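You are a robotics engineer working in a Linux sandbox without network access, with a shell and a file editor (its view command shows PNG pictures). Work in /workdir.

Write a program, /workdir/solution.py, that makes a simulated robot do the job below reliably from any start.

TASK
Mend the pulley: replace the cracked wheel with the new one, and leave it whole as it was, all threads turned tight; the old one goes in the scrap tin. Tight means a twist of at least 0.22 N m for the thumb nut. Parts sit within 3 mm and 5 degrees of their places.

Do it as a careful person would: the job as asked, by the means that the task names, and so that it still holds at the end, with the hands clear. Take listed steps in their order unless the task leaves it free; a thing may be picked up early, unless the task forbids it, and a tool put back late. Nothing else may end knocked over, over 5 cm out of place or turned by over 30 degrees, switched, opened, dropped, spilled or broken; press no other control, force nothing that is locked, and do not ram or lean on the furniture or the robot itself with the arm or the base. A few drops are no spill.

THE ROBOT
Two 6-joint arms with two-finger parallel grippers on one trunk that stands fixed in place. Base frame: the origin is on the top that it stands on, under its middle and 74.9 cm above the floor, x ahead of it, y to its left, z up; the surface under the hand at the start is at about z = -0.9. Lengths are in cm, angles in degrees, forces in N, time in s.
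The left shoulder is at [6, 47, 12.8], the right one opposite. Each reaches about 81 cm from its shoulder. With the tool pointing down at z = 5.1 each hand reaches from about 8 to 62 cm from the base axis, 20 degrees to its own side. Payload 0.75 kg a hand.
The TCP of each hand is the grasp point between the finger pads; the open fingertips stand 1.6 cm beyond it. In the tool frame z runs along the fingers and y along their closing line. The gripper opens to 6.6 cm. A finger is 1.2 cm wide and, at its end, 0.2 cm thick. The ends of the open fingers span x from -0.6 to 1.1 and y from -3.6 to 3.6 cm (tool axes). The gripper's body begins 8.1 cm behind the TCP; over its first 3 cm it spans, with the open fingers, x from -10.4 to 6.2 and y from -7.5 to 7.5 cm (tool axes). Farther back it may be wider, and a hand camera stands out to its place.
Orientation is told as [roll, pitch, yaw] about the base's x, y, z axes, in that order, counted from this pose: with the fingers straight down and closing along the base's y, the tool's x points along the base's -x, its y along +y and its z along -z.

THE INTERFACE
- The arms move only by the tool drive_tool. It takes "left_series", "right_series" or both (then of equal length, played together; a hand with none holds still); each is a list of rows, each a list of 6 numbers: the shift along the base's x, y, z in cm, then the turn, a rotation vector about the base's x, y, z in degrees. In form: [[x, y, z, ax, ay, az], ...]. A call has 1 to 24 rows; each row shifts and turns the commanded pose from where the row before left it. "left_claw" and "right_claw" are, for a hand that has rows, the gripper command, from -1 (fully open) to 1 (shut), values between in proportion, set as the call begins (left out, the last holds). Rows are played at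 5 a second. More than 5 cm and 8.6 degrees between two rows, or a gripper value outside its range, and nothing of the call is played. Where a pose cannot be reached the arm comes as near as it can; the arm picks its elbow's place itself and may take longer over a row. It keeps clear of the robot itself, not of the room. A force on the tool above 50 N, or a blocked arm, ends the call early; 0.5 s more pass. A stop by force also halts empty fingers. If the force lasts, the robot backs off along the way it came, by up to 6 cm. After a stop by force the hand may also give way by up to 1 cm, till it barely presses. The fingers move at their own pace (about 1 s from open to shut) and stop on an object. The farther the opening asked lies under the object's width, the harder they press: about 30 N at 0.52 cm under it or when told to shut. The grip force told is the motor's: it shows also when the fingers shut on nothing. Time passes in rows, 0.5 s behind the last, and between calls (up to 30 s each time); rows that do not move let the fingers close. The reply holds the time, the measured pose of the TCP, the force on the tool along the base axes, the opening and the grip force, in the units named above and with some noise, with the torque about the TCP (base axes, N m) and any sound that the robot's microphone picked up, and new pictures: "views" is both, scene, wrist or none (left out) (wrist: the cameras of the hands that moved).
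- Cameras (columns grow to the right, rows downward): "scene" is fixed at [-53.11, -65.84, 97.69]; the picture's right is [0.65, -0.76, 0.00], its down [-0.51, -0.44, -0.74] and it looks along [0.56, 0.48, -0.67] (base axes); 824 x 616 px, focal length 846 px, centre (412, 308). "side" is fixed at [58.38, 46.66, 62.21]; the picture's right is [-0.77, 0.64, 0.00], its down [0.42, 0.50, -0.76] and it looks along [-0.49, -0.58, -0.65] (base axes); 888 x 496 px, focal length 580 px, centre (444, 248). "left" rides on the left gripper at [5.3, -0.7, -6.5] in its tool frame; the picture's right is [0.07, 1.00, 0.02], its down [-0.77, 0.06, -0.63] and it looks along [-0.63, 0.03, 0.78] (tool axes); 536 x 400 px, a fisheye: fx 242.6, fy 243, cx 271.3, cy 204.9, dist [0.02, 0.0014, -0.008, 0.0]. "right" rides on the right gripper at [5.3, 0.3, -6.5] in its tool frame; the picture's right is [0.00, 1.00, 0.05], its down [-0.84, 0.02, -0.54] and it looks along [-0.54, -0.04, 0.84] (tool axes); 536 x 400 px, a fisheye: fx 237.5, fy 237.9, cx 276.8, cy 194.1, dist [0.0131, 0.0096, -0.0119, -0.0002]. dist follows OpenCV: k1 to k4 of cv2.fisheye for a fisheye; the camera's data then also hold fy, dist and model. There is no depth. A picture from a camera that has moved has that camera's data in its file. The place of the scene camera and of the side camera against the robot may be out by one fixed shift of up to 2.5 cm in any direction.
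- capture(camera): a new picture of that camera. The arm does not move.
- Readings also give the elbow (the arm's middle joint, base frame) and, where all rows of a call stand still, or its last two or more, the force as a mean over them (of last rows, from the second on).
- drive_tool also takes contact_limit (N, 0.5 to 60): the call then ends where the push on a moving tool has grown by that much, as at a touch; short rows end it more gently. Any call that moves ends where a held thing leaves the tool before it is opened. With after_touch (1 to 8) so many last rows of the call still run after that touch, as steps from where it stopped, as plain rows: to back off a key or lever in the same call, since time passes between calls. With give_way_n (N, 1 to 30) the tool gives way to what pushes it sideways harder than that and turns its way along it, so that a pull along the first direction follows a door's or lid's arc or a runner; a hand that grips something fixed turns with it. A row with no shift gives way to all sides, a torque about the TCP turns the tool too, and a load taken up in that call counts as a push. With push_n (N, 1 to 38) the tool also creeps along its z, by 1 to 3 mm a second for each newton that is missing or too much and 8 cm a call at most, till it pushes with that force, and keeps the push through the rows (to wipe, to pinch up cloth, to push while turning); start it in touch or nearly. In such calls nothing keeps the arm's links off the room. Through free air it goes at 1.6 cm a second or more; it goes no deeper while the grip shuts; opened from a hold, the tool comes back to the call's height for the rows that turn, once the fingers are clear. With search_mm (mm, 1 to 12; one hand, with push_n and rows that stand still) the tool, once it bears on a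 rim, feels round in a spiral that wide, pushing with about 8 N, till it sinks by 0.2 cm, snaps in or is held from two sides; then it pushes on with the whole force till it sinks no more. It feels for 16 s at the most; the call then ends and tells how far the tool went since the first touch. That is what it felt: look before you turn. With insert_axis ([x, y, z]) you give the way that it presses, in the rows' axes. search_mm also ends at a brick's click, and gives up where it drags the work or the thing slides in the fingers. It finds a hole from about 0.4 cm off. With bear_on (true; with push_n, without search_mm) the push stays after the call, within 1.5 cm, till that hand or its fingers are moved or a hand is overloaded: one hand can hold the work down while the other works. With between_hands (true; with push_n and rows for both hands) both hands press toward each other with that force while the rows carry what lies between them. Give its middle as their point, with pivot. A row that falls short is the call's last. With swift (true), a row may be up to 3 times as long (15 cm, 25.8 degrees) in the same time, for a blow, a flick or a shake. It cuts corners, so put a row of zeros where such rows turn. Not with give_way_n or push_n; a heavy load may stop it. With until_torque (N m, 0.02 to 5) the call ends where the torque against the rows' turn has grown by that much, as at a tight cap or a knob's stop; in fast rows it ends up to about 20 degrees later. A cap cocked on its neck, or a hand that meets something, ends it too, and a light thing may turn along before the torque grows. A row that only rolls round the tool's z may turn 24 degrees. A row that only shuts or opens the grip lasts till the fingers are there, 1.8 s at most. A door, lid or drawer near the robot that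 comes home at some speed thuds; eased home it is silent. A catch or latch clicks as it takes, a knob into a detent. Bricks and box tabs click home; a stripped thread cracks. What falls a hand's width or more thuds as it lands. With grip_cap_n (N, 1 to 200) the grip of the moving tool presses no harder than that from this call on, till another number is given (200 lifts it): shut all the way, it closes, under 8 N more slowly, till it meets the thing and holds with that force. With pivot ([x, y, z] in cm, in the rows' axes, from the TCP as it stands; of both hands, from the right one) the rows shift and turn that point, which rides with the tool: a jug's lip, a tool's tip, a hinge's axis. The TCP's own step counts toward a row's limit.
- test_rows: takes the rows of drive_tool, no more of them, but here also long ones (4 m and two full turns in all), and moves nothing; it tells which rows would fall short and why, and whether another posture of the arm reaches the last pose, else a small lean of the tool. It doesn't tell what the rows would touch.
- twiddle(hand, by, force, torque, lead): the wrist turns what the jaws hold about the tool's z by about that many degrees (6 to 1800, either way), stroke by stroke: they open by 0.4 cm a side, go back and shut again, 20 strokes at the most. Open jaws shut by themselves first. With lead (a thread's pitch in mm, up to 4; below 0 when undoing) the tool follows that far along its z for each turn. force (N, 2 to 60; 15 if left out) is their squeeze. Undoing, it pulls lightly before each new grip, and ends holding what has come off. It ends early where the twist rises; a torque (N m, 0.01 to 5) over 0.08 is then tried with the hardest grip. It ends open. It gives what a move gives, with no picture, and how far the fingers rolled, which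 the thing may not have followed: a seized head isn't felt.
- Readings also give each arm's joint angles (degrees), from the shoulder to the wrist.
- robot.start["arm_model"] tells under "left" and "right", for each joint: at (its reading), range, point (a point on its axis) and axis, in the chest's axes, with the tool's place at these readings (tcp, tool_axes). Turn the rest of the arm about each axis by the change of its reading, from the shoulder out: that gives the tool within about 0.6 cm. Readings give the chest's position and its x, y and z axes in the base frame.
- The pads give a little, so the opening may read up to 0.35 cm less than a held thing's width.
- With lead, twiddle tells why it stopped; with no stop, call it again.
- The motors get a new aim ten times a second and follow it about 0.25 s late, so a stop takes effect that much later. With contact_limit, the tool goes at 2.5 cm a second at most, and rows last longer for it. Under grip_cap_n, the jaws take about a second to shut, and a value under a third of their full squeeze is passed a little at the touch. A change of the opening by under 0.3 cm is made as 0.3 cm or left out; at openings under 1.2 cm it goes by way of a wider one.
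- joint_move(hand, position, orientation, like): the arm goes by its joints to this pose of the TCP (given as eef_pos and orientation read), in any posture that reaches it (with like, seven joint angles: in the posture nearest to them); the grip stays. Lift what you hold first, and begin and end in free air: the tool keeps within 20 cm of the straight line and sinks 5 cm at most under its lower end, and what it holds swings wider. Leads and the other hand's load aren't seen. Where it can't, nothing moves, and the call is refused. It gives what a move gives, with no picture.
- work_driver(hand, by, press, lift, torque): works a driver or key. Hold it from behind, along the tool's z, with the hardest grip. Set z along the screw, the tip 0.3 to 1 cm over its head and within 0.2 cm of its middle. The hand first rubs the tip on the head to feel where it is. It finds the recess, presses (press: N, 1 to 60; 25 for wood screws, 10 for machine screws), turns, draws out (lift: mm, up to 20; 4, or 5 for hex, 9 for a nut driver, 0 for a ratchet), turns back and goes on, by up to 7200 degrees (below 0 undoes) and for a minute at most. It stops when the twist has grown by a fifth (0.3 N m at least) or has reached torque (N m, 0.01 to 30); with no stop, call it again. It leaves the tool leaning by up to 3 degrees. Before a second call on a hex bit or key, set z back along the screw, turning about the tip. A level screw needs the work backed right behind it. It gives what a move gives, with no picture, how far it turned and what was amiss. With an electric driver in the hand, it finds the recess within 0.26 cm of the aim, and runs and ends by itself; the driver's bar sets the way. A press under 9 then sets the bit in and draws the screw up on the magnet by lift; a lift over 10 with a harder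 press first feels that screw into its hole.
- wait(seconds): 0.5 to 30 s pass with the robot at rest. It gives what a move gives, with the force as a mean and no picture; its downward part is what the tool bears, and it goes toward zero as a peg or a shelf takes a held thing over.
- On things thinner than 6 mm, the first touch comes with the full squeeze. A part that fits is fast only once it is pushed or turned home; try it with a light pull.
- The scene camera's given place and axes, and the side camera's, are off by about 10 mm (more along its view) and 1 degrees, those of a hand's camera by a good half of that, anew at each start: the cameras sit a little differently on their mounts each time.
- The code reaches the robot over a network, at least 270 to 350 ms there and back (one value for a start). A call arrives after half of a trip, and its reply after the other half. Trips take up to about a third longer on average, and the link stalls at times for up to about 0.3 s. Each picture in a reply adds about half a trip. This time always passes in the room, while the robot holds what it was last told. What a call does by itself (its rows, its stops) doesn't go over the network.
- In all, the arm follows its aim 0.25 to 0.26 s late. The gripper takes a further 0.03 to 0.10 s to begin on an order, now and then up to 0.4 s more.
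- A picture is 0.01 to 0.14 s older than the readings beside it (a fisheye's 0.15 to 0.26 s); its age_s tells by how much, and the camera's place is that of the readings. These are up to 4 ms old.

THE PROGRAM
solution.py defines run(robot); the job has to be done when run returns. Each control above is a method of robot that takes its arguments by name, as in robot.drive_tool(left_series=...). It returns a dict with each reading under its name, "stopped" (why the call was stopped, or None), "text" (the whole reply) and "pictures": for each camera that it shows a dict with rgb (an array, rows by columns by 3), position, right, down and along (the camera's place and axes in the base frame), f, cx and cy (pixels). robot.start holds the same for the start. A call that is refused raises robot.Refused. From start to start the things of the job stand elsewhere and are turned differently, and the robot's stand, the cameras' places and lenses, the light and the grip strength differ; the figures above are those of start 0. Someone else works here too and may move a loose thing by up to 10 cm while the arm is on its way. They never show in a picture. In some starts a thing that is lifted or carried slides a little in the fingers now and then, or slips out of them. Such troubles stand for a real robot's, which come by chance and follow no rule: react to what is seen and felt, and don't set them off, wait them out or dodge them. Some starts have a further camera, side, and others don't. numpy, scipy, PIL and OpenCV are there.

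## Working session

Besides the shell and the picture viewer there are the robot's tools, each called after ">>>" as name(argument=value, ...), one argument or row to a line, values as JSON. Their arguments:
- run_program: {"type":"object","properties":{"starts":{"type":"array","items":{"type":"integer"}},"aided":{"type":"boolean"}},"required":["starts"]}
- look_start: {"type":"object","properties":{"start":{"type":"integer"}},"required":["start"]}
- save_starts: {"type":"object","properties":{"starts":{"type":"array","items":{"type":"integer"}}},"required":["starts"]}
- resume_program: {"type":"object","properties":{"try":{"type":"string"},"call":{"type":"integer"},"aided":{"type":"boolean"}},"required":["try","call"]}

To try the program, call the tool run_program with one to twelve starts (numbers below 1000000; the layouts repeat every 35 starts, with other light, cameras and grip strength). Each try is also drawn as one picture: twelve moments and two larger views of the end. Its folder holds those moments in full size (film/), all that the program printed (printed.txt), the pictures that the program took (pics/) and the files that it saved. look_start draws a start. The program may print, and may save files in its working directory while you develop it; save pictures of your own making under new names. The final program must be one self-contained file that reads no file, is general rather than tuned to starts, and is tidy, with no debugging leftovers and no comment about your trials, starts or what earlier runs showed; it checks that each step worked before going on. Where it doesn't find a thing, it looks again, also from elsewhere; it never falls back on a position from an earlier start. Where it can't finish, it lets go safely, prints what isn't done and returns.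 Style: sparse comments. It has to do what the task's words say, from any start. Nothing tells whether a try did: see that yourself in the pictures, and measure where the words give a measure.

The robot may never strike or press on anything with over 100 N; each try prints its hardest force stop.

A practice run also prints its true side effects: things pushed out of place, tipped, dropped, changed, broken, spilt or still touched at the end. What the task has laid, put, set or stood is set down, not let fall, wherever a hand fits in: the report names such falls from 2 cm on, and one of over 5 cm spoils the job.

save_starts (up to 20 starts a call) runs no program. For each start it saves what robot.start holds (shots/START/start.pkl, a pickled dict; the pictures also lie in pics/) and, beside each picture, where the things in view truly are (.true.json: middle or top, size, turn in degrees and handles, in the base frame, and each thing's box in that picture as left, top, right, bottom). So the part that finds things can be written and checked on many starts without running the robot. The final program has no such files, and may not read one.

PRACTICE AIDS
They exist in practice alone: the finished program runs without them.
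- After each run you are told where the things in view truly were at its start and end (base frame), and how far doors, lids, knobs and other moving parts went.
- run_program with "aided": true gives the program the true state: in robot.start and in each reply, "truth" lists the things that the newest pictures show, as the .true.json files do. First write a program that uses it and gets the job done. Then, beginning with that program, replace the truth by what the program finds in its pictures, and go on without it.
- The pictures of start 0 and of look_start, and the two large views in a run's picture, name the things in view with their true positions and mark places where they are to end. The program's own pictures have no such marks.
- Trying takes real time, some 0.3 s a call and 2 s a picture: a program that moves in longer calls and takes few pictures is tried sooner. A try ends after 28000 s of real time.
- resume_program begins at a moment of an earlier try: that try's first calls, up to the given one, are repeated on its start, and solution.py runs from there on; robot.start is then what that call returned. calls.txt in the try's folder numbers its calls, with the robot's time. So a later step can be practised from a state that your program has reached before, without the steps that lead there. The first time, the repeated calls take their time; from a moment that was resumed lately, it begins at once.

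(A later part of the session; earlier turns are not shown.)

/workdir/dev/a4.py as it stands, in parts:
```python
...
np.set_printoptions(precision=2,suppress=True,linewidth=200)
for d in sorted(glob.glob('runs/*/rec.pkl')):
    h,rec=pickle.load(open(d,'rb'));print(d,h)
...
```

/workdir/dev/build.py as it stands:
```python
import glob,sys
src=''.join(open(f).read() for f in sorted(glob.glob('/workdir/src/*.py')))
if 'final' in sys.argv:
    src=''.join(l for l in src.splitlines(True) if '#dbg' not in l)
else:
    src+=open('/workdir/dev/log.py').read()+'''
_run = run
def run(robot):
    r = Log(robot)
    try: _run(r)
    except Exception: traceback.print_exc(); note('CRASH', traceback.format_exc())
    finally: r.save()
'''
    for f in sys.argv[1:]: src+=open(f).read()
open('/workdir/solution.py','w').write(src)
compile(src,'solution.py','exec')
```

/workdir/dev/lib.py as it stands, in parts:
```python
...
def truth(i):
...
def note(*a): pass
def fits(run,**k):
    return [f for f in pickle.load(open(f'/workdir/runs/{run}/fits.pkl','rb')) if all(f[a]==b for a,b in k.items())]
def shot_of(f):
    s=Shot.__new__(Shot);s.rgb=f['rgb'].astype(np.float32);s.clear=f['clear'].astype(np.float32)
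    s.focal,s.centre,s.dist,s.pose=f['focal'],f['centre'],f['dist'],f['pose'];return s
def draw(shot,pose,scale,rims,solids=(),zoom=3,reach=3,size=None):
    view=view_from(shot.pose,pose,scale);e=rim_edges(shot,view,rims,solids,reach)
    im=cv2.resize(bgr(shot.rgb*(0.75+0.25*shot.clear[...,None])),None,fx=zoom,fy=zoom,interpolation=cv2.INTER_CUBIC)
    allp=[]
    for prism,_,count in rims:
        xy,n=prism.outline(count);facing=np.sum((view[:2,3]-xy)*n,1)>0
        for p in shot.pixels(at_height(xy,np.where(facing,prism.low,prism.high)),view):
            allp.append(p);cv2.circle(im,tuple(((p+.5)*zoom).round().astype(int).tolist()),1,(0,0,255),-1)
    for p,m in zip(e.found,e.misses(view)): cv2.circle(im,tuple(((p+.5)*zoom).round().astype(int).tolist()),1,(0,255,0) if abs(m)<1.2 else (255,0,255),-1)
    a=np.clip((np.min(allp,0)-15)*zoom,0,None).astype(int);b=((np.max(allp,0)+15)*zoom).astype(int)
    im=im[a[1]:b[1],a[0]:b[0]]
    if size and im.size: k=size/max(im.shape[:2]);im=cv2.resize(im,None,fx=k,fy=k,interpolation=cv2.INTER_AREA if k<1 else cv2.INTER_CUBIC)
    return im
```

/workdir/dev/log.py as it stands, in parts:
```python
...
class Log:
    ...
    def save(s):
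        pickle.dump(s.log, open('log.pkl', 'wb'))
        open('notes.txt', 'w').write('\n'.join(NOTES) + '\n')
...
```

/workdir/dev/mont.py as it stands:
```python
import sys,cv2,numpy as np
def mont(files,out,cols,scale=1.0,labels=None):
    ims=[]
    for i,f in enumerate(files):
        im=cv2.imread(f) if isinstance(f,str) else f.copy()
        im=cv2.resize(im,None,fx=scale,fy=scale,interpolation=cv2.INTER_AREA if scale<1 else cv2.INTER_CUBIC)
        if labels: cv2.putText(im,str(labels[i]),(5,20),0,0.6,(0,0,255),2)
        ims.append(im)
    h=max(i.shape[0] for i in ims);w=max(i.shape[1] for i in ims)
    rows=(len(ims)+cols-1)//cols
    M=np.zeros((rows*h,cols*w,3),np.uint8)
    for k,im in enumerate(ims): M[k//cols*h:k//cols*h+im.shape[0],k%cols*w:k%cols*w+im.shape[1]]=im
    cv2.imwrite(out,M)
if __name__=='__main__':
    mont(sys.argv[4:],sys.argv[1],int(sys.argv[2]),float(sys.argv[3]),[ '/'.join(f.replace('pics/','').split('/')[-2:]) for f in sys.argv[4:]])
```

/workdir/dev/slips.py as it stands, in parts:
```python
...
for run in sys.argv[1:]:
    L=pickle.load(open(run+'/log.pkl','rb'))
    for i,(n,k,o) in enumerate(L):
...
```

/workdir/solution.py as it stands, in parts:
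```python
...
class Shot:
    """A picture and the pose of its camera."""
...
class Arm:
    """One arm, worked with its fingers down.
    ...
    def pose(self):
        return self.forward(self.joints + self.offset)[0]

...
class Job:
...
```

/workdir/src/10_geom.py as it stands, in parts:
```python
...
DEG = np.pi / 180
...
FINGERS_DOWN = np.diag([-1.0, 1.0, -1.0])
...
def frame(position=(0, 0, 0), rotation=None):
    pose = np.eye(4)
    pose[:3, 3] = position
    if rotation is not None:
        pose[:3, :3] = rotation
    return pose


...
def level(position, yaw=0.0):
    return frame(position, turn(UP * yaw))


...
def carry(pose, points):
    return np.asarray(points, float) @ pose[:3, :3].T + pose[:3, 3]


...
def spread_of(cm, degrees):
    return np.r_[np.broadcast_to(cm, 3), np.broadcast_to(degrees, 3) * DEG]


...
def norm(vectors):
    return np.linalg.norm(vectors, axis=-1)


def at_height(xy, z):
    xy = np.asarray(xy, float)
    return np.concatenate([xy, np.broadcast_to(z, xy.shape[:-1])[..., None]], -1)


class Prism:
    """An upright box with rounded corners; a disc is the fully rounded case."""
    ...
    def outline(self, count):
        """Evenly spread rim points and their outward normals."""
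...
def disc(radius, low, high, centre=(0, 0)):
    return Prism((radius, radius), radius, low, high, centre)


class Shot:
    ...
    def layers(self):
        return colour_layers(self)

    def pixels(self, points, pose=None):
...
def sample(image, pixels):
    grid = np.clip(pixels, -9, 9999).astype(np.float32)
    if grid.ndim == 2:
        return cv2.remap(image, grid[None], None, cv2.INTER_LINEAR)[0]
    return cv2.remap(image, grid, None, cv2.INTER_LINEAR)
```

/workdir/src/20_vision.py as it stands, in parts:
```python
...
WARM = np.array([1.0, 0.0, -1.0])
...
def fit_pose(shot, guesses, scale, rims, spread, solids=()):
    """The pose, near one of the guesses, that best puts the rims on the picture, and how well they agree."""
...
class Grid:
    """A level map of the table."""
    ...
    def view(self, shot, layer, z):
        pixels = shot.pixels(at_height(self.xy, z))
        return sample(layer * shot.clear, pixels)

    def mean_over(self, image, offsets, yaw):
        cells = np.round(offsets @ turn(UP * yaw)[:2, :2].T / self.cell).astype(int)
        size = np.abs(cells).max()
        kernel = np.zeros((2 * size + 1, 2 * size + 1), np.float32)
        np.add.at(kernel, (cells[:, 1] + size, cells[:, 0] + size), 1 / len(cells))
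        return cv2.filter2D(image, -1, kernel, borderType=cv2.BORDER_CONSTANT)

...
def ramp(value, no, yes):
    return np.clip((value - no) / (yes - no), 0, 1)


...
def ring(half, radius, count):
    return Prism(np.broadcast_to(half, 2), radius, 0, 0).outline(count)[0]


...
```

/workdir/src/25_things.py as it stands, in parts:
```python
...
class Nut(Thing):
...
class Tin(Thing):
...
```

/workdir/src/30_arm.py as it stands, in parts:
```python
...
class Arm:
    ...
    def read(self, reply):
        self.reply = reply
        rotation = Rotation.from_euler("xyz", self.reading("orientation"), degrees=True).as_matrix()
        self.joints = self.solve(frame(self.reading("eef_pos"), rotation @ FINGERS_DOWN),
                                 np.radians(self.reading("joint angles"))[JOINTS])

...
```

```bash
cd /workdir && cat > /tmp/a.py <<'EOF'
exec(open('/workdir/dev/lib.py').read())
ims=[]
for s in (0,1,2,3,8,20,24):
    F=fits(f'013_start{s}',name='scrap tin')
    for f in (F[:1]+[f for f in F if f['call']>100][:1] if s!=24 else F[:1]+F[4:7]):
        ims.append(draw(shot_of(f),f['result'][0],1,Tin.rims,size=330))
mont(ims,'/tmp/m.png',6)
print([truth(i)['scrap tin']['size'] for i in range(35)])
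EOF
python /tmp/a.py
```

```text
[[12.8, 9.9, 2.7], [12.5, 10.0, 2.7], [12.9, 10.0, 2.8], [12.0, 9.4, 2.6], [12.9, 9.8, 2.7], [12.0, 9.7, 2.6], [12.7, 9.9, 2.7], [12.2, 9.7, 2.6], [12.4, 9.5, 2.7], [12.1, 9.6, 2.8], [12.7, 9.9, 2.6], [12.6, 9.2, 2.7], [12.2, 9.4, 2.7], [12.1, 9.3, 2.7], [12.7, 9.5, 2.8], [12.9, 9.5, 2.6], [12.2, 9.3, 2.6], [12.0, 9.4, 2.7], [12.8, 9.8, 2.7], [12.7, 9.3, 2.6], [12.3, 9.2, 2.7], [12.4, 9.4, 2.7], [13.0, 10.0, 2.7], [12.8, 9.9, 2.6], [12.1, 9.8, 2.7], [12.4, 8.9], [12.8, 9.9, 2.7], [12.6, 9.3, 2.7], [12.9, 9.2, 2.6], [12.2, 9.9, 2.8], [12.3, 9.6, 2.7], [12.3, 9.8, 2.8], [12.9, 9.9, 2.7], [12.3, 9.6, 2.8], [12.0, 9.2]]
```

View /tmp/m.png

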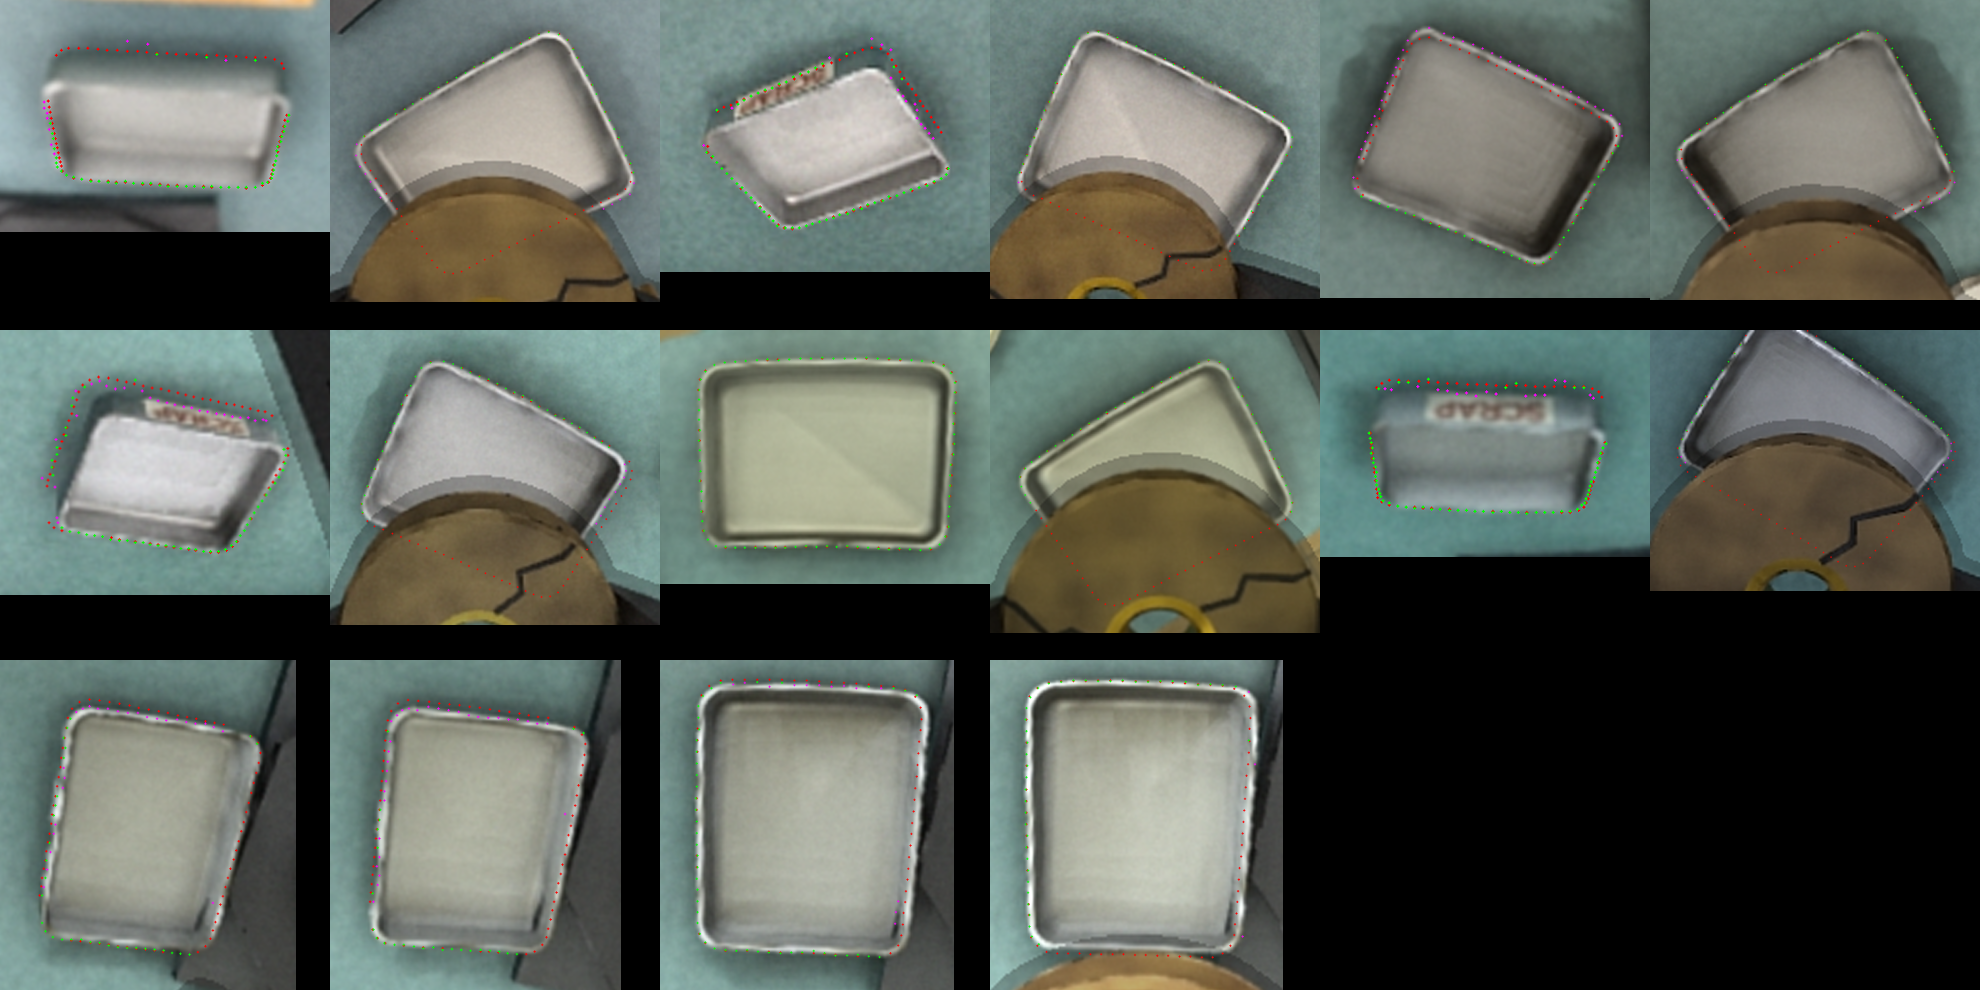

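```bash
cd /workdir && cat > dev/rec.py <<'EOF'

REC = dict(shots=[], fits=[])
def _hook():
    import sys
    def pack(shot, **k):
        return dict(pic=shot.pic, clear=np.packbits(shot.clear > 0), focal=shot.focal, centre=shot.centre, dist=shot.dist, pose=shot.pose.copy(), call=len(Log.me.log) - 1, **k)
    init, fp, sh, look, jinit = Shot.__init__, fit_pose, Arm.shot, Job.look, Job.__init__
    def job_init(s, r):
        REC['job'] = s; jinit(s, r)
    def shot_init(s, picture, pose=None):
        init(s, picture, pose)
        s.pic = next(((i, c) for i in reversed(range(len(Log.me.log))) for c, p in (Log.me.log[i][2].get('pictures') or {}).items() if p is picture), None)
    def arm_shot(s, *a):
        shot = sh(s, *a); b = REC['job'].bench
        if b.pose is not None:
            REC['shots'] = [x for x in REC['shots'] if x['pic'] != shot.pic] + [pack(shot, bench=b.pose, scale=b.scale, held=s.held and s.held.name, masked=not s.held)]
        return shot
    def job_look(s, arm):
        shot = look(s, arm); REC['shots'][-1].update(clear=np.packbits(shot.clear > 0), masked=True)
        return shot
    def fit_pose_(shot, guesses, scale, rims, spread, *a, **k):
        r = fp(shot, guesses, scale, rims, spread, *a, **k); fr = sys._getframe(1)
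        th = next((fr.f_locals[k] for k in ('thing', 'part', 'nut', 'self') if k in fr.f_locals), None)
        REC['fits'].append(pack(shot, where=fr.f_code.co_name, outer=fr.f_back.f_code.co_name, name=getattr(th, 'name', 'pulley'), seated=getattr(th, 'seated', None), guesses=guesses, scale=scale, spread=spread, result=r))
        return r
    Shot.__init__, Arm.shot, Job.look, Job.__init__ = shot_init, arm_shot, job_look, job_init
    globals()['fit_pose'] = fit_pose_
_hook()
def save_rec(path='rec.pkl'):
    pickle.dump(dict(shots=REC['shots'], fits=REC['fits']), open(path, 'wb'))
EOF
cat > dev/replay.py <<'EOF'
"""replay RUN...: reruns the run's own solution.py on its log and stores RUN/rec.pkl (for runs that did not record it)"""
import sys,pickle,numpy as np,os
class Fake:
    class Refused(Exception): pass
    def __init__(s,L): s.L=L;s.start=L[0][2];s.i=0
    def __getattr__(s,n):
        def g(**k):
            s.i+=1
            if s.i>=min(len(s.L),int(os.environ.get("N",9999))): raise SystemExit
            return s.L[s.i][2]
        return g
def replay(run):
    G={'__name__':'sol'};exec(compile(open(run+'/solution.py').read()+open('/workdir/dev/rec.py').read(),'solution.py','exec'),G)
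    try: G['_run'](G['Log'](Fake(pickle.load(open(run+'/log.pkl','rb')))))
    except SystemExit: pass
    G['save_rec'](run+'/rec.pkl');print(run,len(G['REC']['shots']))
if __name__=='__main__':
    from multiprocessing import Pool
    Pool(2,maxtasksperchild=1).map(replay,sys.argv[1:],1)
EOF
python - <<'EOF'
s=open('/workdir/dev/build.py').read()
s=s.replace("open('/workdir/dev/log.py').read()+","open('/workdir/dev/log.py').read()+open('/workdir/dev/rec.py').read()+").replace("finally: r.save()","finally: r.save(); save_rec()")
open('/workdir/dev/build.py','w').write(s)
s=open('/workdir/dev/lib.py').read()
i=s.index('def fits(');j=s.index('def draw(')
s=s[:i]+'''import functools
@functools.lru_cache(1)
def log(run): return pickle.load(open(f'/workdir/runs/{run}/log.pkl','rb'))
def runs(pat): return sorted(f.split('/')[-2] for f in glob.glob(f'/workdir/runs/{pat}/rec.pkl'))
def fits(run,kind='fits',**k):
    F=[f for f in pickle.load(open(f'/workdir/runs/{run}/rec.pkl','rb'))[kind] if all(f[a]==b for a,b in k.items())]
    for f in F:
        o=log(run)[f['pic'][0]][2];f.update(run=run,rgb=o['pictures'][f['pic'][1]]['rgb'],truth=o.get('truth'))
    return F
def shot_of(f):
    s=Shot.__new__(Shot);s.rgb=f['rgb'].astype(np.float32);s.clear=np.unpackbits(f['clear']).reshape(s.rgb.shape[:2]).astype(np.float32)
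    s.focal,s.centre,s.dist,s.pose=f['focal'],f['centre'],f['dist'],f['pose'];return s
'''+s[j:]
open('/workdir/dev/lib.py','w').write('import os;os.environ["OPENBLAS_NUM_THREADS"]="1"\n'+s)
EOF
rm runs/*/fits.pkl; (time N=400 OMP_NUM_THREADS=1 OPENBLAS_NUM_THREADS=1 python dev/replay.py runs/013_start{0,1,2,4,8,20,24,3}) 2>&1 | grep -v Trying; python - <<'EOF'
import pickle
L=pickle.load(open('/workdir/runs/013_start4/log.pkl','rb'))
print(L[215][2]['truth'][:3], len(L[215][2]['truth']))
EOF
grep -A14 '^\[211 ' runs/013_start4/notes.txt | cut -c1-160 | head -16
```

```text
runs/013_start0 73
runs/013_start1 77
runs/013_start4 47
runs/013_start2 68
runs/013_start8 59
runs/013_start20 68
runs/013_start3 66
Gave up: the tin keeps moving. Not done: put the cracked wheel in the tin; fit the new wheel; put the strap back; screw the first nut tight; screw the second nut tight.
runs/013_start24 77

real	2m15.986s
user	4m16.418s
sys	0m3.564s
[{'name': 'wheel', 'centre': [8.5, -13.1, 0.5], 'size': [5.2, 5.2, 1.4], 'yaw': -122.0, 'tilt': 0, 'foot_top_z': [-0.2, 1.2]}, {'name': 'wheel', 'centre': [16.6, -0.1, 4.1], 'size': [5.2, 5.2, 1.4], 'yaw': -88.0, 'tilt': 0, 'foot_top_z': [3.4, 4.8]}, {'name': 'pulley strap', 'centre': [16.5, 4.0, 5.4], 'size': [12.2, 3.0, 0.9], 'yaw': -88.0, 'tilt': 0, 'foot_top_z': [4.9, 5.9]}] 9
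[211 t=394] STOPPED stopped in row 5 (left hand): the held thing left the tool; the commanded pose is now the measured one
[211 t=394] TROUBLE stopped in row 5 (left hand): the held thing left the tool; the commanded pose is now the measured one
[214 t=398] best_yaw thumb nut [ 5.85 16.05  1.82  0.65] 2.88
[215 t=400] travel left [ 5.64 16.26 13.67  0.83] [ 5.85 16.05 13.67  0.65]  8.59
[217 t=402] recognise thumb nut 0.99 1.00 [ 3.   13.62 -0.33] [ 2.9  13.54 -0.4 ] 0.00
[217 t=402] best_yaw thumb nut [ 2.94 13.47  1.75  0.61] 2.77
[218 t=404] travel left [ 5.85 16.05 13.67  0.65] [ 2.94 13.47 13.67  0.61]  5.94
[220 t=406] recognise thumb nut 1.00 0.98 [ 2.8  13.44 -0.33] [ 2.86 13.49 -0.48] 0.00
[222 t=410] close_on thumb nut 0.75 [ 2.86 13.49 -0.48] [-0.07 -0.03 -0.36 -0.   -0.   -0.  ]
[233 t=422] down [-0.04 -0.09  0.1 ] p=[ 2.79 13.3   1.41] roll=35.4 lag=[ 0.21  0.66  0.69 -0.09 -0.35  0.19] F=[0.9, -1.5, 3.4] Tz=-0.01 w=4.29 g=0.0 
[234 t=423] shut [-0.02 -0.11  0.06] 2.74 p=[ 2.81 13.28  1.37] roll=35.5 lag=[-0.01 -0.03  0.19 -0.01 -0.04 -0.1 ] F=[-0.4, -1.3, -0.5] Tz=-0.09 w=2.67 g=33.1 
[236 t=428] grasp thumb nut 0.62 [0.17 0.07 2.21] [-0.14  0.02  2.56] [ 0.16 -0.07] -0.00
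[236 t=428] lay_down thumb nut [ 4.78 14.49  2.23  0.85] 3.52
[236 t=428] travel left [ 2.83 13.4  13.67  0.62] [ 4.78 14.49 13.67  0.85]  5.84
[238 t=432] grasp thumb nut 0.65 [-0.14  0.02  2.56] [-0.07 -0.    2.51] [3.22 0.03] -0.00
[253 t=451] set_down thumb nut -0.86 p=[ 4.72 14.48  1.32] roll=48.5 lag=[ 0.08  1.57  0.5  -0.21 -0.85  0.17] F=[0.5, 3.1, 19.4] Tz=0.12 w=2.67 g=32.8 
```

```bash
cd /workdir && cat > /tmp/a.py <<'EOF'
exec(open('/workdir/dev/lib.py').read())
ims=[]
for f in fits('013_start4',name='thumb nut'):
    if f['call'] in(220,222,236,238): ims.append(draw(shot_of(f),f['result'][0],f['scale'],Nut.rims+[(disc(1.5,0.0,1.45),WARM,4)],size=330))
for r in runs('013*'):
    F=fits(r,name='thumb nut',where='check_grasp',outer='take')
    for f in F[:1]: ims.append(draw(shot_of(f),f['result'][0],f['scale'],Nut.rims+[(disc(1.5,0.0,1.45),WARM,4)],size=330))
    for f in F: print(r,f['call'],f['guesses'][0][:3,3],f['result'][0][:3,3]-f['guesses'][0][:3,3],f['result'][0][0,2]/DEG)
mont(ims,'/tmp/m.png',6)
EOF
python /tmp/a.py
```

```text
013_start0 78 [ 0.09 -0.08  2.23] [-0.15  0.07  0.06] 1.7508156237666292
013_start0 151 [-0.07  0.04  2.07] [-0.02 -0.03  0.18] 2.924414926852082
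013_start1 72 [ 0.08 -0.05  2.2 ] [-0.2   0.05  0.03] 1.355952276726054
013_start1 138 [ 0.03 -0.14  2.38] [-0.09  0.13  0.08] 0.8930191078513227
013_start2 66 [-0.03  0.04  2.23] [-0.26  0.01  0.16] 5.6585450280801
013_start2 125 [-0.1   0.05  2.23] [-0.05 -0.01  0.19] 3.5522324742868996
013_start20 71 [ 0.05 -0.02  2.33] [-0.09  0.01  0.11] 1.3013308504269592
013_start20 136 [ 0.05 -0.06  2.2 ] [-0.07  0.06 -0.02] 1.0872547169027271
013_start24 79 [0.06 0.   2.19] [-0.11 -0.01  0.1 ] 2.299543446368389
013_start24 146 [ 0.09 -0.03  2.  ] [-0.06  0.04  0.07] 1.8561069622773776
013_start3 72 [-0.02  0.02  2.16] [-0.17 -0.04  0.08] 3.3405560878936176
013_start3 138 [-0.11  0.    2.36] [-0.04 -0.02  0.17] 3.200255054937556
013_start4 78 [-0.12 -0.02  2.42] [-0.07 -0.    0.07] 3.2671086117763517
013_start4 208 [-0.02  0.1   2.32] [-0.1  -0.1   0.21] 2.6374363799601133
013_start4 236 [0.17 0.07 2.21] [-0.32 -0.05  0.36] 0.16111528391476762
013_start8 66 [-0.   -0.09  2.06] [-0.39  0.12  0.16] 3.3036013013260024
013_start8 145 [-0.08  0.04  2.1 ] [-0.05 -0.    0.31] 3.68802211917785
```

View /tmp/m.png

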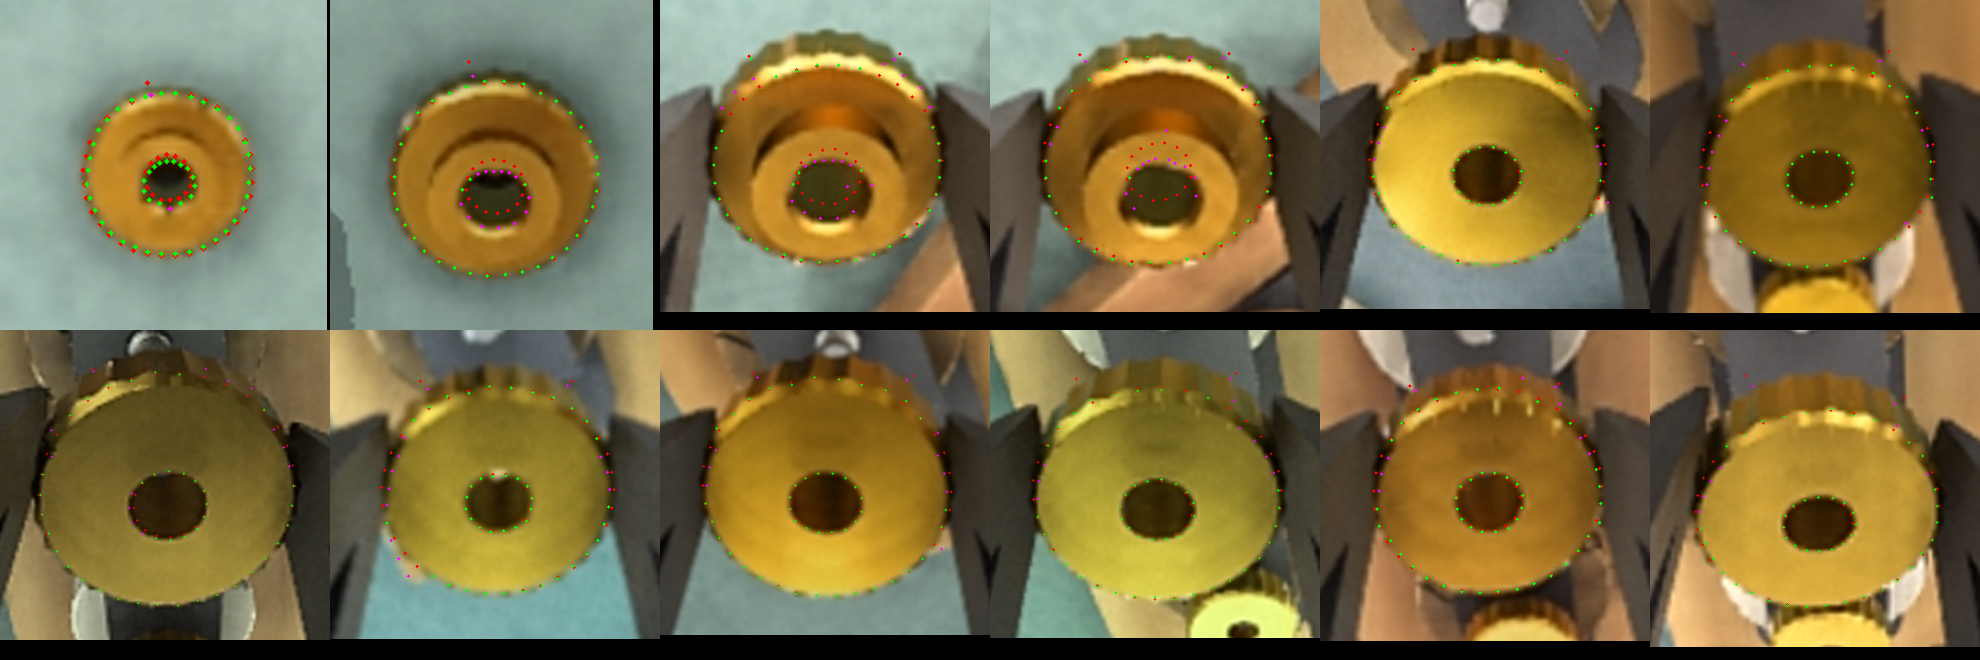

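```bash
cd /workdir && cat > /tmp/a.py <<'EOF'
exec(open('/workdir/dev/lib.py').read())
P=[]
for r in runs('013*'):
    F=fits(r,name='thumb nut',where='check_grasp')
    for a,b in zip(F,F[1:]):
        if a['outer']=='take' and b['outer']=='lay_down' and not (r=='013_start4' and a['call']==236): P.append((a,b,shot_of(a),shot_of(b)))
def test(label,rims,spread):
    R=[]
    for a,b,sa,sb in P:
        g=a['guesses'][0];row=[]
        for s in(sa,sb):
            p,ag=fit_pose(s,[g],a['scale'],rims,spread);p,ag=fit_pose(s,[p],a['scale'],rims,spread)
            row.append([p[0,3]-g[0,3],p[2,3]-g[2,3],p[0,2]/DEG,ag])
        R.append(row)
    R=np.array(R);print(label,'mean',R.mean((0,1)),'sd',R.std((0,1)),'pair',(R[:,1]-R[:,0]).mean(0)[:3],(R[:,1]-R[:,0]).std(0)[:3]);return R
sp=spread_of((0.3,0.1,0.3),(0.5,3,0.5))
if __name__=='__main__':
  for hx,hy,z,rh in [(1.5,1.5,1.45,.415),(1.48,1.44,1.45,.415),(1.47,1.45,1.48,.415),(1.47,1.45,1.42,.415),(1.46,1.42,1.48,.41),(1.48,1.48,1.4,.41)]:
    rims=[(Prism((hx,hy),hy,z,z),WARM,36),(disc(rh,1.6,1.6),-WARM,24)]
    test((hx,hy,z,rh),rims,sp)
    test('   +low',rims+[(Prism((hx,hy),hy,0.66,z),WARM,36)],sp)
    test('   notilt',rims,spread_of((0.3,0.1,0.3),0.1))
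EOF
python /tmp/a.py
```

```text
(1.5, 1.5, 1.45, 0.415) mean [-0.12  0.12  2.75  0.87] sd [0.12 0.08 1.18 0.06] pair [ 0.01 -0.01 -0.11] [0.1  0.1  1.29]
   +low mean [-0.13  0.13  2.87  0.84] sd [0.1  0.08 0.97 0.06] pair [-0.01  0.02  0.19] [0.08 0.08 1.27]
   notilt mean [ 0.05 -0.03  0.03  0.82] sd [0.1  0.07 0.01 0.05] pair [0. 0. 0.] [0.02 0.03 0.01]
(1.48, 1.44, 1.45, 0.415) mean [ 0.   -0.04  2.14  0.91] sd [0.11 0.07 0.75 0.04] pair [ 0.   -0.   -0.07] [0.07 0.06 0.88]
   +low mean [-0.01 -0.03  2.29  0.9 ] sd [0.1  0.07 0.64 0.04] pair [-0.01  0.02  0.16] [0.04 0.04 0.76]
   notilt mean [ 0.12 -0.14  0.04  0.87] sd [0.1  0.07 0.01 0.05] pair [0. 0. 0.] [0.02 0.03 0.02]
(1.47, 1.45, 1.48, 0.415) mean [ 0.01 -0.03  1.8   0.88] sd [0.11 0.08 0.98 0.05] pair [ 0.02 -0.01 -0.21] [0.1 0.1 1.3]
   +low mean [-0.04  0.02  2.39  0.87] sd [0.11 0.08 0.83 0.06] pair [ 0.02 -0.01 -0.18] [0.07 0.07 0.99]
   notilt mean [ 0.13 -0.14  0.03  0.85] sd [0.1  0.07 0.02 0.05] pair [-0.    0.01  0.  ] [0.02 0.03 0.02]
(1.47, 1.45, 1.42, 0.415) mean [-0.05 -0.02  3.65  0.91] sd [0.11 0.07 0.7  0.04] pair [ 0.    0.   -0.05] [0.05 0.05 0.85]
   +low mean [-0.02 -0.05  3.32  0.87] sd [0.1  0.07 0.73 0.05] pair [-0.01  0.01  0.1 ] [0.05 0.05 0.91]
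   notilt mean [ 0.13 -0.16  0.04  0.83] sd [0.1  0.07 0.01 0.08] pair [-0.01  0.01  0.  ] [0.03 0.05 0.01]
(1.46, 1.42, 1.48, 0.41) mean [ 0.09 -0.13  1.33  0.9 ] sd [0.11 0.08 0.85 0.05] pair [ 0.01 -0.01 -0.14] [0.08 0.08 1.02]
   +low mean [ 0.06 -0.1   1.74  0.89] sd [0.1  0.07 0.69 0.05] pair [ 0.01 -0.01 -0.05] [0.06 0.06 0.77]
   notilt mean [ 0.17 -0.21  0.02  0.88] sd [0.1  0.06 0.02 0.05] pair [ 0.  0. -0.] [0.03 0.03 0.02]
(1.48, 1.48, 1.4, 0.41) mean [-0.13  0.05  4.59  0.89] sd [0.11 0.08 0.86 0.06] pair [ 0.01 -0.   -0.1 ] [0.07 0.07 0.96]
   +low mean [-0.1   0.02  4.25  0.83] sd [0.11 0.08 1.01 0.05] pair [-0.03  0.03  0.34] [0.09 0.09 1.27]
   notilt mean [ 0.1  -0.12  0.03  0.78] sd [0.1  0.09 0.01 0.09] pair [0. 0. 0.] [0.05 0.07 0.01]
```

```bash
cd /workdir && python - <<'EOF'
src=open('/tmp/a.py').read().replace("__name__=='__main__'","0");exec(src)
for hx,hy,z,rh in [(1.5,1.46,1.52,.415),(1.5,1.45,1.5,.42),(1.51,1.47,1.5,.42),(1.51,1.45,1.48,.42),(1.52,1.47,1.48,.425),(1.52,1.48,1.52,.425)]:
    rims=[(Prism((hx,hy),hy,z,z),WARM,36),(disc(rh,1.6,1.6),-WARM,24)]
    test((hx,hy,z,rh),rims,sp)
    R=test('   notilt',rims,spread_of((0.3,0.1,0.3),0.1))
print(R[:,:,0].T)
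rims=[(Prism((1.51,1.47),1.47,1.5,1.5),WARM,36),(disc(.42,1.6,1.6),-WARM,24)]
I=[f for f in fits('013_start4',name='thumb nut') if f['call'] in(222,236,238)]
N=[f for f in fits('013_start8',name='thumb nut',where='check_grasp')][:3]
for zk,zh in itertools.product((0.9,1.0),(1.4,1.5,1.6)):
    inv=[(Prism((1.51,1.47),1.47,zk,zk),WARM,36),(disc(.44,zh,zh),-WARM,24)]
    out=[]
    for f in I+N:
        g=f['guesses'][:1] if f['call']!=238 else I[1]['guesses'][:1]
        g=[frame(g[0][:3,3],FINGERS_DOWN)] if f['call']!=222 else g
        r=[fit_pose(shot_of(f),g,f['scale'],m,spread_of(0.3,0.1)) for m in(rims,inv)]
        out.append(f"{r[0][1]:.2f}/{r[1][1]:.2f} dz {r[1][0][2,3]-g[0][2,3]:.2f}")
    print(zk,zh,out)
EOF
```

```text
(1.5, 1.46, 1.52, 0.415) mean [-0.01  0.08  0.5   0.86] sd [0.12 0.09 1.08 0.06] pair [ 0.01 -0.   -0.09] [0.1  0.11 1.44]
   notilt mean [0.02 0.04 0.01 0.85] sd [0.11 0.08 0.01 0.07] pair [ 0. -0. -0.] [0.04 0.05 0.02]
(1.5, 1.45, 1.5, 0.42) mean [0.01 0.03 0.49 0.89] sd [0.11 0.08 0.91 0.05] pair [ 0.01 -0.01 -0.18] [0.08 0.09 1.13]
   notilt mean [0.04 0.01 0.01 0.88] sd [0.1  0.07 0.02 0.05] pair [ 0.01 -0.   -0.  ] [0.03 0.04 0.01]
(1.51, 1.47, 1.5, 0.42) mean [-0.04  0.1   0.68  0.88] sd [0.12 0.09 1.09 0.05] pair [ 0.01 -0.01 -0.14] [0.1  0.11 1.42]
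   notilt mean [0.01 0.06 0.01 0.86] sd [0.11 0.07 0.01 0.05] pair [ 0.01 -0.   -0.  ] [0.03 0.04 0.01]
(1.51, 1.45, 1.48, 0.42) mean [-0.01  0.04  0.62  0.9 ] sd [0.11 0.08 0.84 0.05] pair [ 0.01 -0.01 -0.15] [0.07 0.07 0.93]
   notilt mean [0.03 0.01 0.01 0.89] sd [0.1  0.07 0.02 0.06] pair [ 0.01 -0.   -0.  ] [0.03 0.03 0.01]
(1.52, 1.47, 1.48, 0.425) mean [-0.07  0.12  0.89  0.9 ] sd [0.11 0.08 0.87 0.05] pair [ 0.01 -0.01 -0.14] [0.08 0.08 1.02]
   notilt mean [-0.01  0.07  0.02  0.88] sd [0.1  0.07 0.02 0.06] pair [ 0.01 -0.   -0.  ] [0.03 0.03 0.02]
(1.52, 1.48, 1.52, 0.425) mean [-0.08  0.18  0.36  0.86] sd [0.12 0.1  1.04 0.05] pair [ 0.01 -0.   -0.09] [0.11 0.12 1.4 ]
   notilt mean [-0.06  0.16  0.    0.85] sd [0.12 0.08 0.01 0.05] pair [-0.  0. -0.] [0.05 0.06 0.02]
[[-0.12  0.04 -0.26 -0.11 -0.05  0.09 -0.19 -0.1  -0.09 -0.07 -0.05  0.08  0.04 -0.08 -0.2   0.14]
 [-0.14  0.03 -0.29 -0.21 -0.01  0.11 -0.06 -0.12 -0.11 -0.06 -0.06  0.11  0.05 -0.11 -0.22  0.15]]
0.9 1.4 ['0.67/1.00 dz 0.19', '0.55/0.77 dz -0.22', '0.55/0.67 dz -0.25', '0.83/0.48 dz 0.11', '0.83/0.55 dz -0.07', '0.88/0.52 dz 0.25']
0.9 1.5 ['0.67/1.00 dz 0.19', '0.55/0.77 dz -0.52', '0.55/0.75 dz -0.47', '0.83/0.50 dz 0.06', '0.83/0.52 dz -0.02', '0.88/0.45 dz -0.44']
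0.9 1.6 ['0.67/1.00 dz 0.14', '0.55/0.80 dz -0.47', '0.55/0.83 dz -0.41', '0.83/0.47 dz 0.14', '0.83/0.50 dz 0.04', '0.88/0.45 dz -0.44']
1.0 1.4 ['0.67/0.82 dz 0.08', '0.55/0.67 dz -0.15', '0.55/0.52 dz -0.15', '0.83/0.52 dz 0.09', '0.83/0.53 dz -0.03', '0.88/0.57 dz 0.26']
1.0 1.5 ['0.67/1.00 dz 0.11', '0.55/0.77 dz -0.13', '0.55/0.67 dz -0.16', '0.83/0.50 dz 0.19', '0.83/0.52 dz 0.02', '0.88/0.48 dz -0.34']
1.0 1.6 ['0.67/1.00 dz 0.10', '0.55/0.77 dz -0.43', '0.55/0.77 dz -0.39', '0.83/0.50 dz 0.16', '0.83/0.52 dz 0.07', '0.88/0.45 dz -0.34']
```

```bash
cd /workdir && cat > dev/tin.py <<'EOF'
exec(open('/workdir/dev/lib.py').read())
def rimlayer(shot):
    light=np.log(cv2.GaussianBlur(shot.rgb[...,0],(0,0),0.8)+8)
    top=cv2.morphologyEx(light,cv2.MORPH_TOPHAT,np.ones((9,9),np.uint8))
    return (2*ramp(cv2.dilate(top,np.ones((5,5),np.uint8)),0.08,0.25)-1).astype(np.float32)
rows=[("steel",[2.7],ring((5.3,3.9),1.0,36)),("steel",[2.7],ring((3.5,2.2),1.0,16)),("table",[0,2.7],ring((7.1,5.6),1.2,44)),("table",[2.7],ring((5.7,4.2),1.0,36)),("rim",[2.7],ring((6.1,4.65),1.2,60)),("steel",[2.7],ring((7.3,5.8),1.2,44)),("wood",[2.7],ring((5.7,4.2),1.0,36))]
W=[(.7,.3,1,0,0,0,0),(1,0,1,-.5,0,-.5,0),(1,0,1,-.5,1,-.5,0),(1,0,1,0,1,0,0),(1,0,.6,0,.6,-.6,0)]
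G=Grid((-14,50),(-46,46),0.5);out=[]
for r in runs(sys.argv[1]):
    S=fits(r,'shots',masked=True);T0=[t for t in log(r)[0][2]['truth'] if t['name']=='pulley strap'][0]
    for f in S[:5]+S[5::5]:
        shot=shot_of(f);shot.layers['rim']=rimlayer(shot);z=f['bench'][2,3]
        tin=next(t for i in range(f['pic'][0],-1,-1) for t in log(r)[i][2].get('truth',[]) if t['name']=='scrap tin')
        p=level([*(np.array(tin.get('centre',tin.get('top')))[:2]+f['bench'][:2,3]-T0['centre'][:2]),z],tin['yaw']*DEG)
        vis=sample(shot.clear,shot.pixels(carry(p,at_height(Tin.body.outline(40)[0],2.7)))).mean()
        maps=[np.max([G.view(shot,shot.layers[n],z+h) for h in hs],0) for n,hs,_ in rows]
        M=np.array([[G.mean_over(m,o,y) for m,(_,_,o) in zip(maps,rows)] for y in np.arange(0,180,6)*DEG])
        near=norm(G.xy-p[:2,3])<1.6;far=norm(G.xy-p[:2,3])>3
        sc=[np.tensordot(w,M,(0,1)).max(0)/np.abs(w).sum() for w in W]
        out.append([int(r.split('start')[1]),f['pic'][0],vis,norm(shot.pose[:2,3]-p[:2,3]),*[s[near].max() for s in sc],*[s[far].max() for s in sc]])
out=np.array(out);np.save('/tmp/tin.npy',out);n=len(W)
good=(out[:,2]>0.9)&(out[:,3]<22)
print(good.sum(),len(out));print('hit min',np.sort(out[good,4:4+n],0)[:4].T,'median',np.median(out[good,4:4+n],0));print('false max',np.sort(out[:,4+n:],0)[-4:].T)
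print('margin',np.sort(out[good,4:4+n]-out[good,4+n:],0)[:4].T)
EOF
time python dev/tin.py '013*'
```

```text
21 122
hit min [[0.41 0.58 0.64 0.65]
 [0.56 0.67 0.67 0.71]
 [0.56 0.57 0.65 0.65]
 [0.42 0.49 0.55 0.56]
 [0.43 0.48 0.59 0.62]] median [0.81 0.85 0.74 0.66 0.71]
false max [[0.67 0.67 0.69 0.7 ]
 [0.62 0.62 0.67 0.69]
 [0.38 0.39 0.45 0.47]
 [0.33 0.33 0.36 0.41]
 [0.39 0.4  0.41 0.45]]
margin [[-0.07  0.16  0.22  0.23]
 [ 0.11  0.2   0.25  0.27]
 [ 0.31  0.33  0.36  0.39]
 [ 0.22  0.3   0.34  0.38]
 [ 0.16  0.24  0.29  0.32]]
real	0m32.800s
user	0m31.600s
sys	0m1.184s
```

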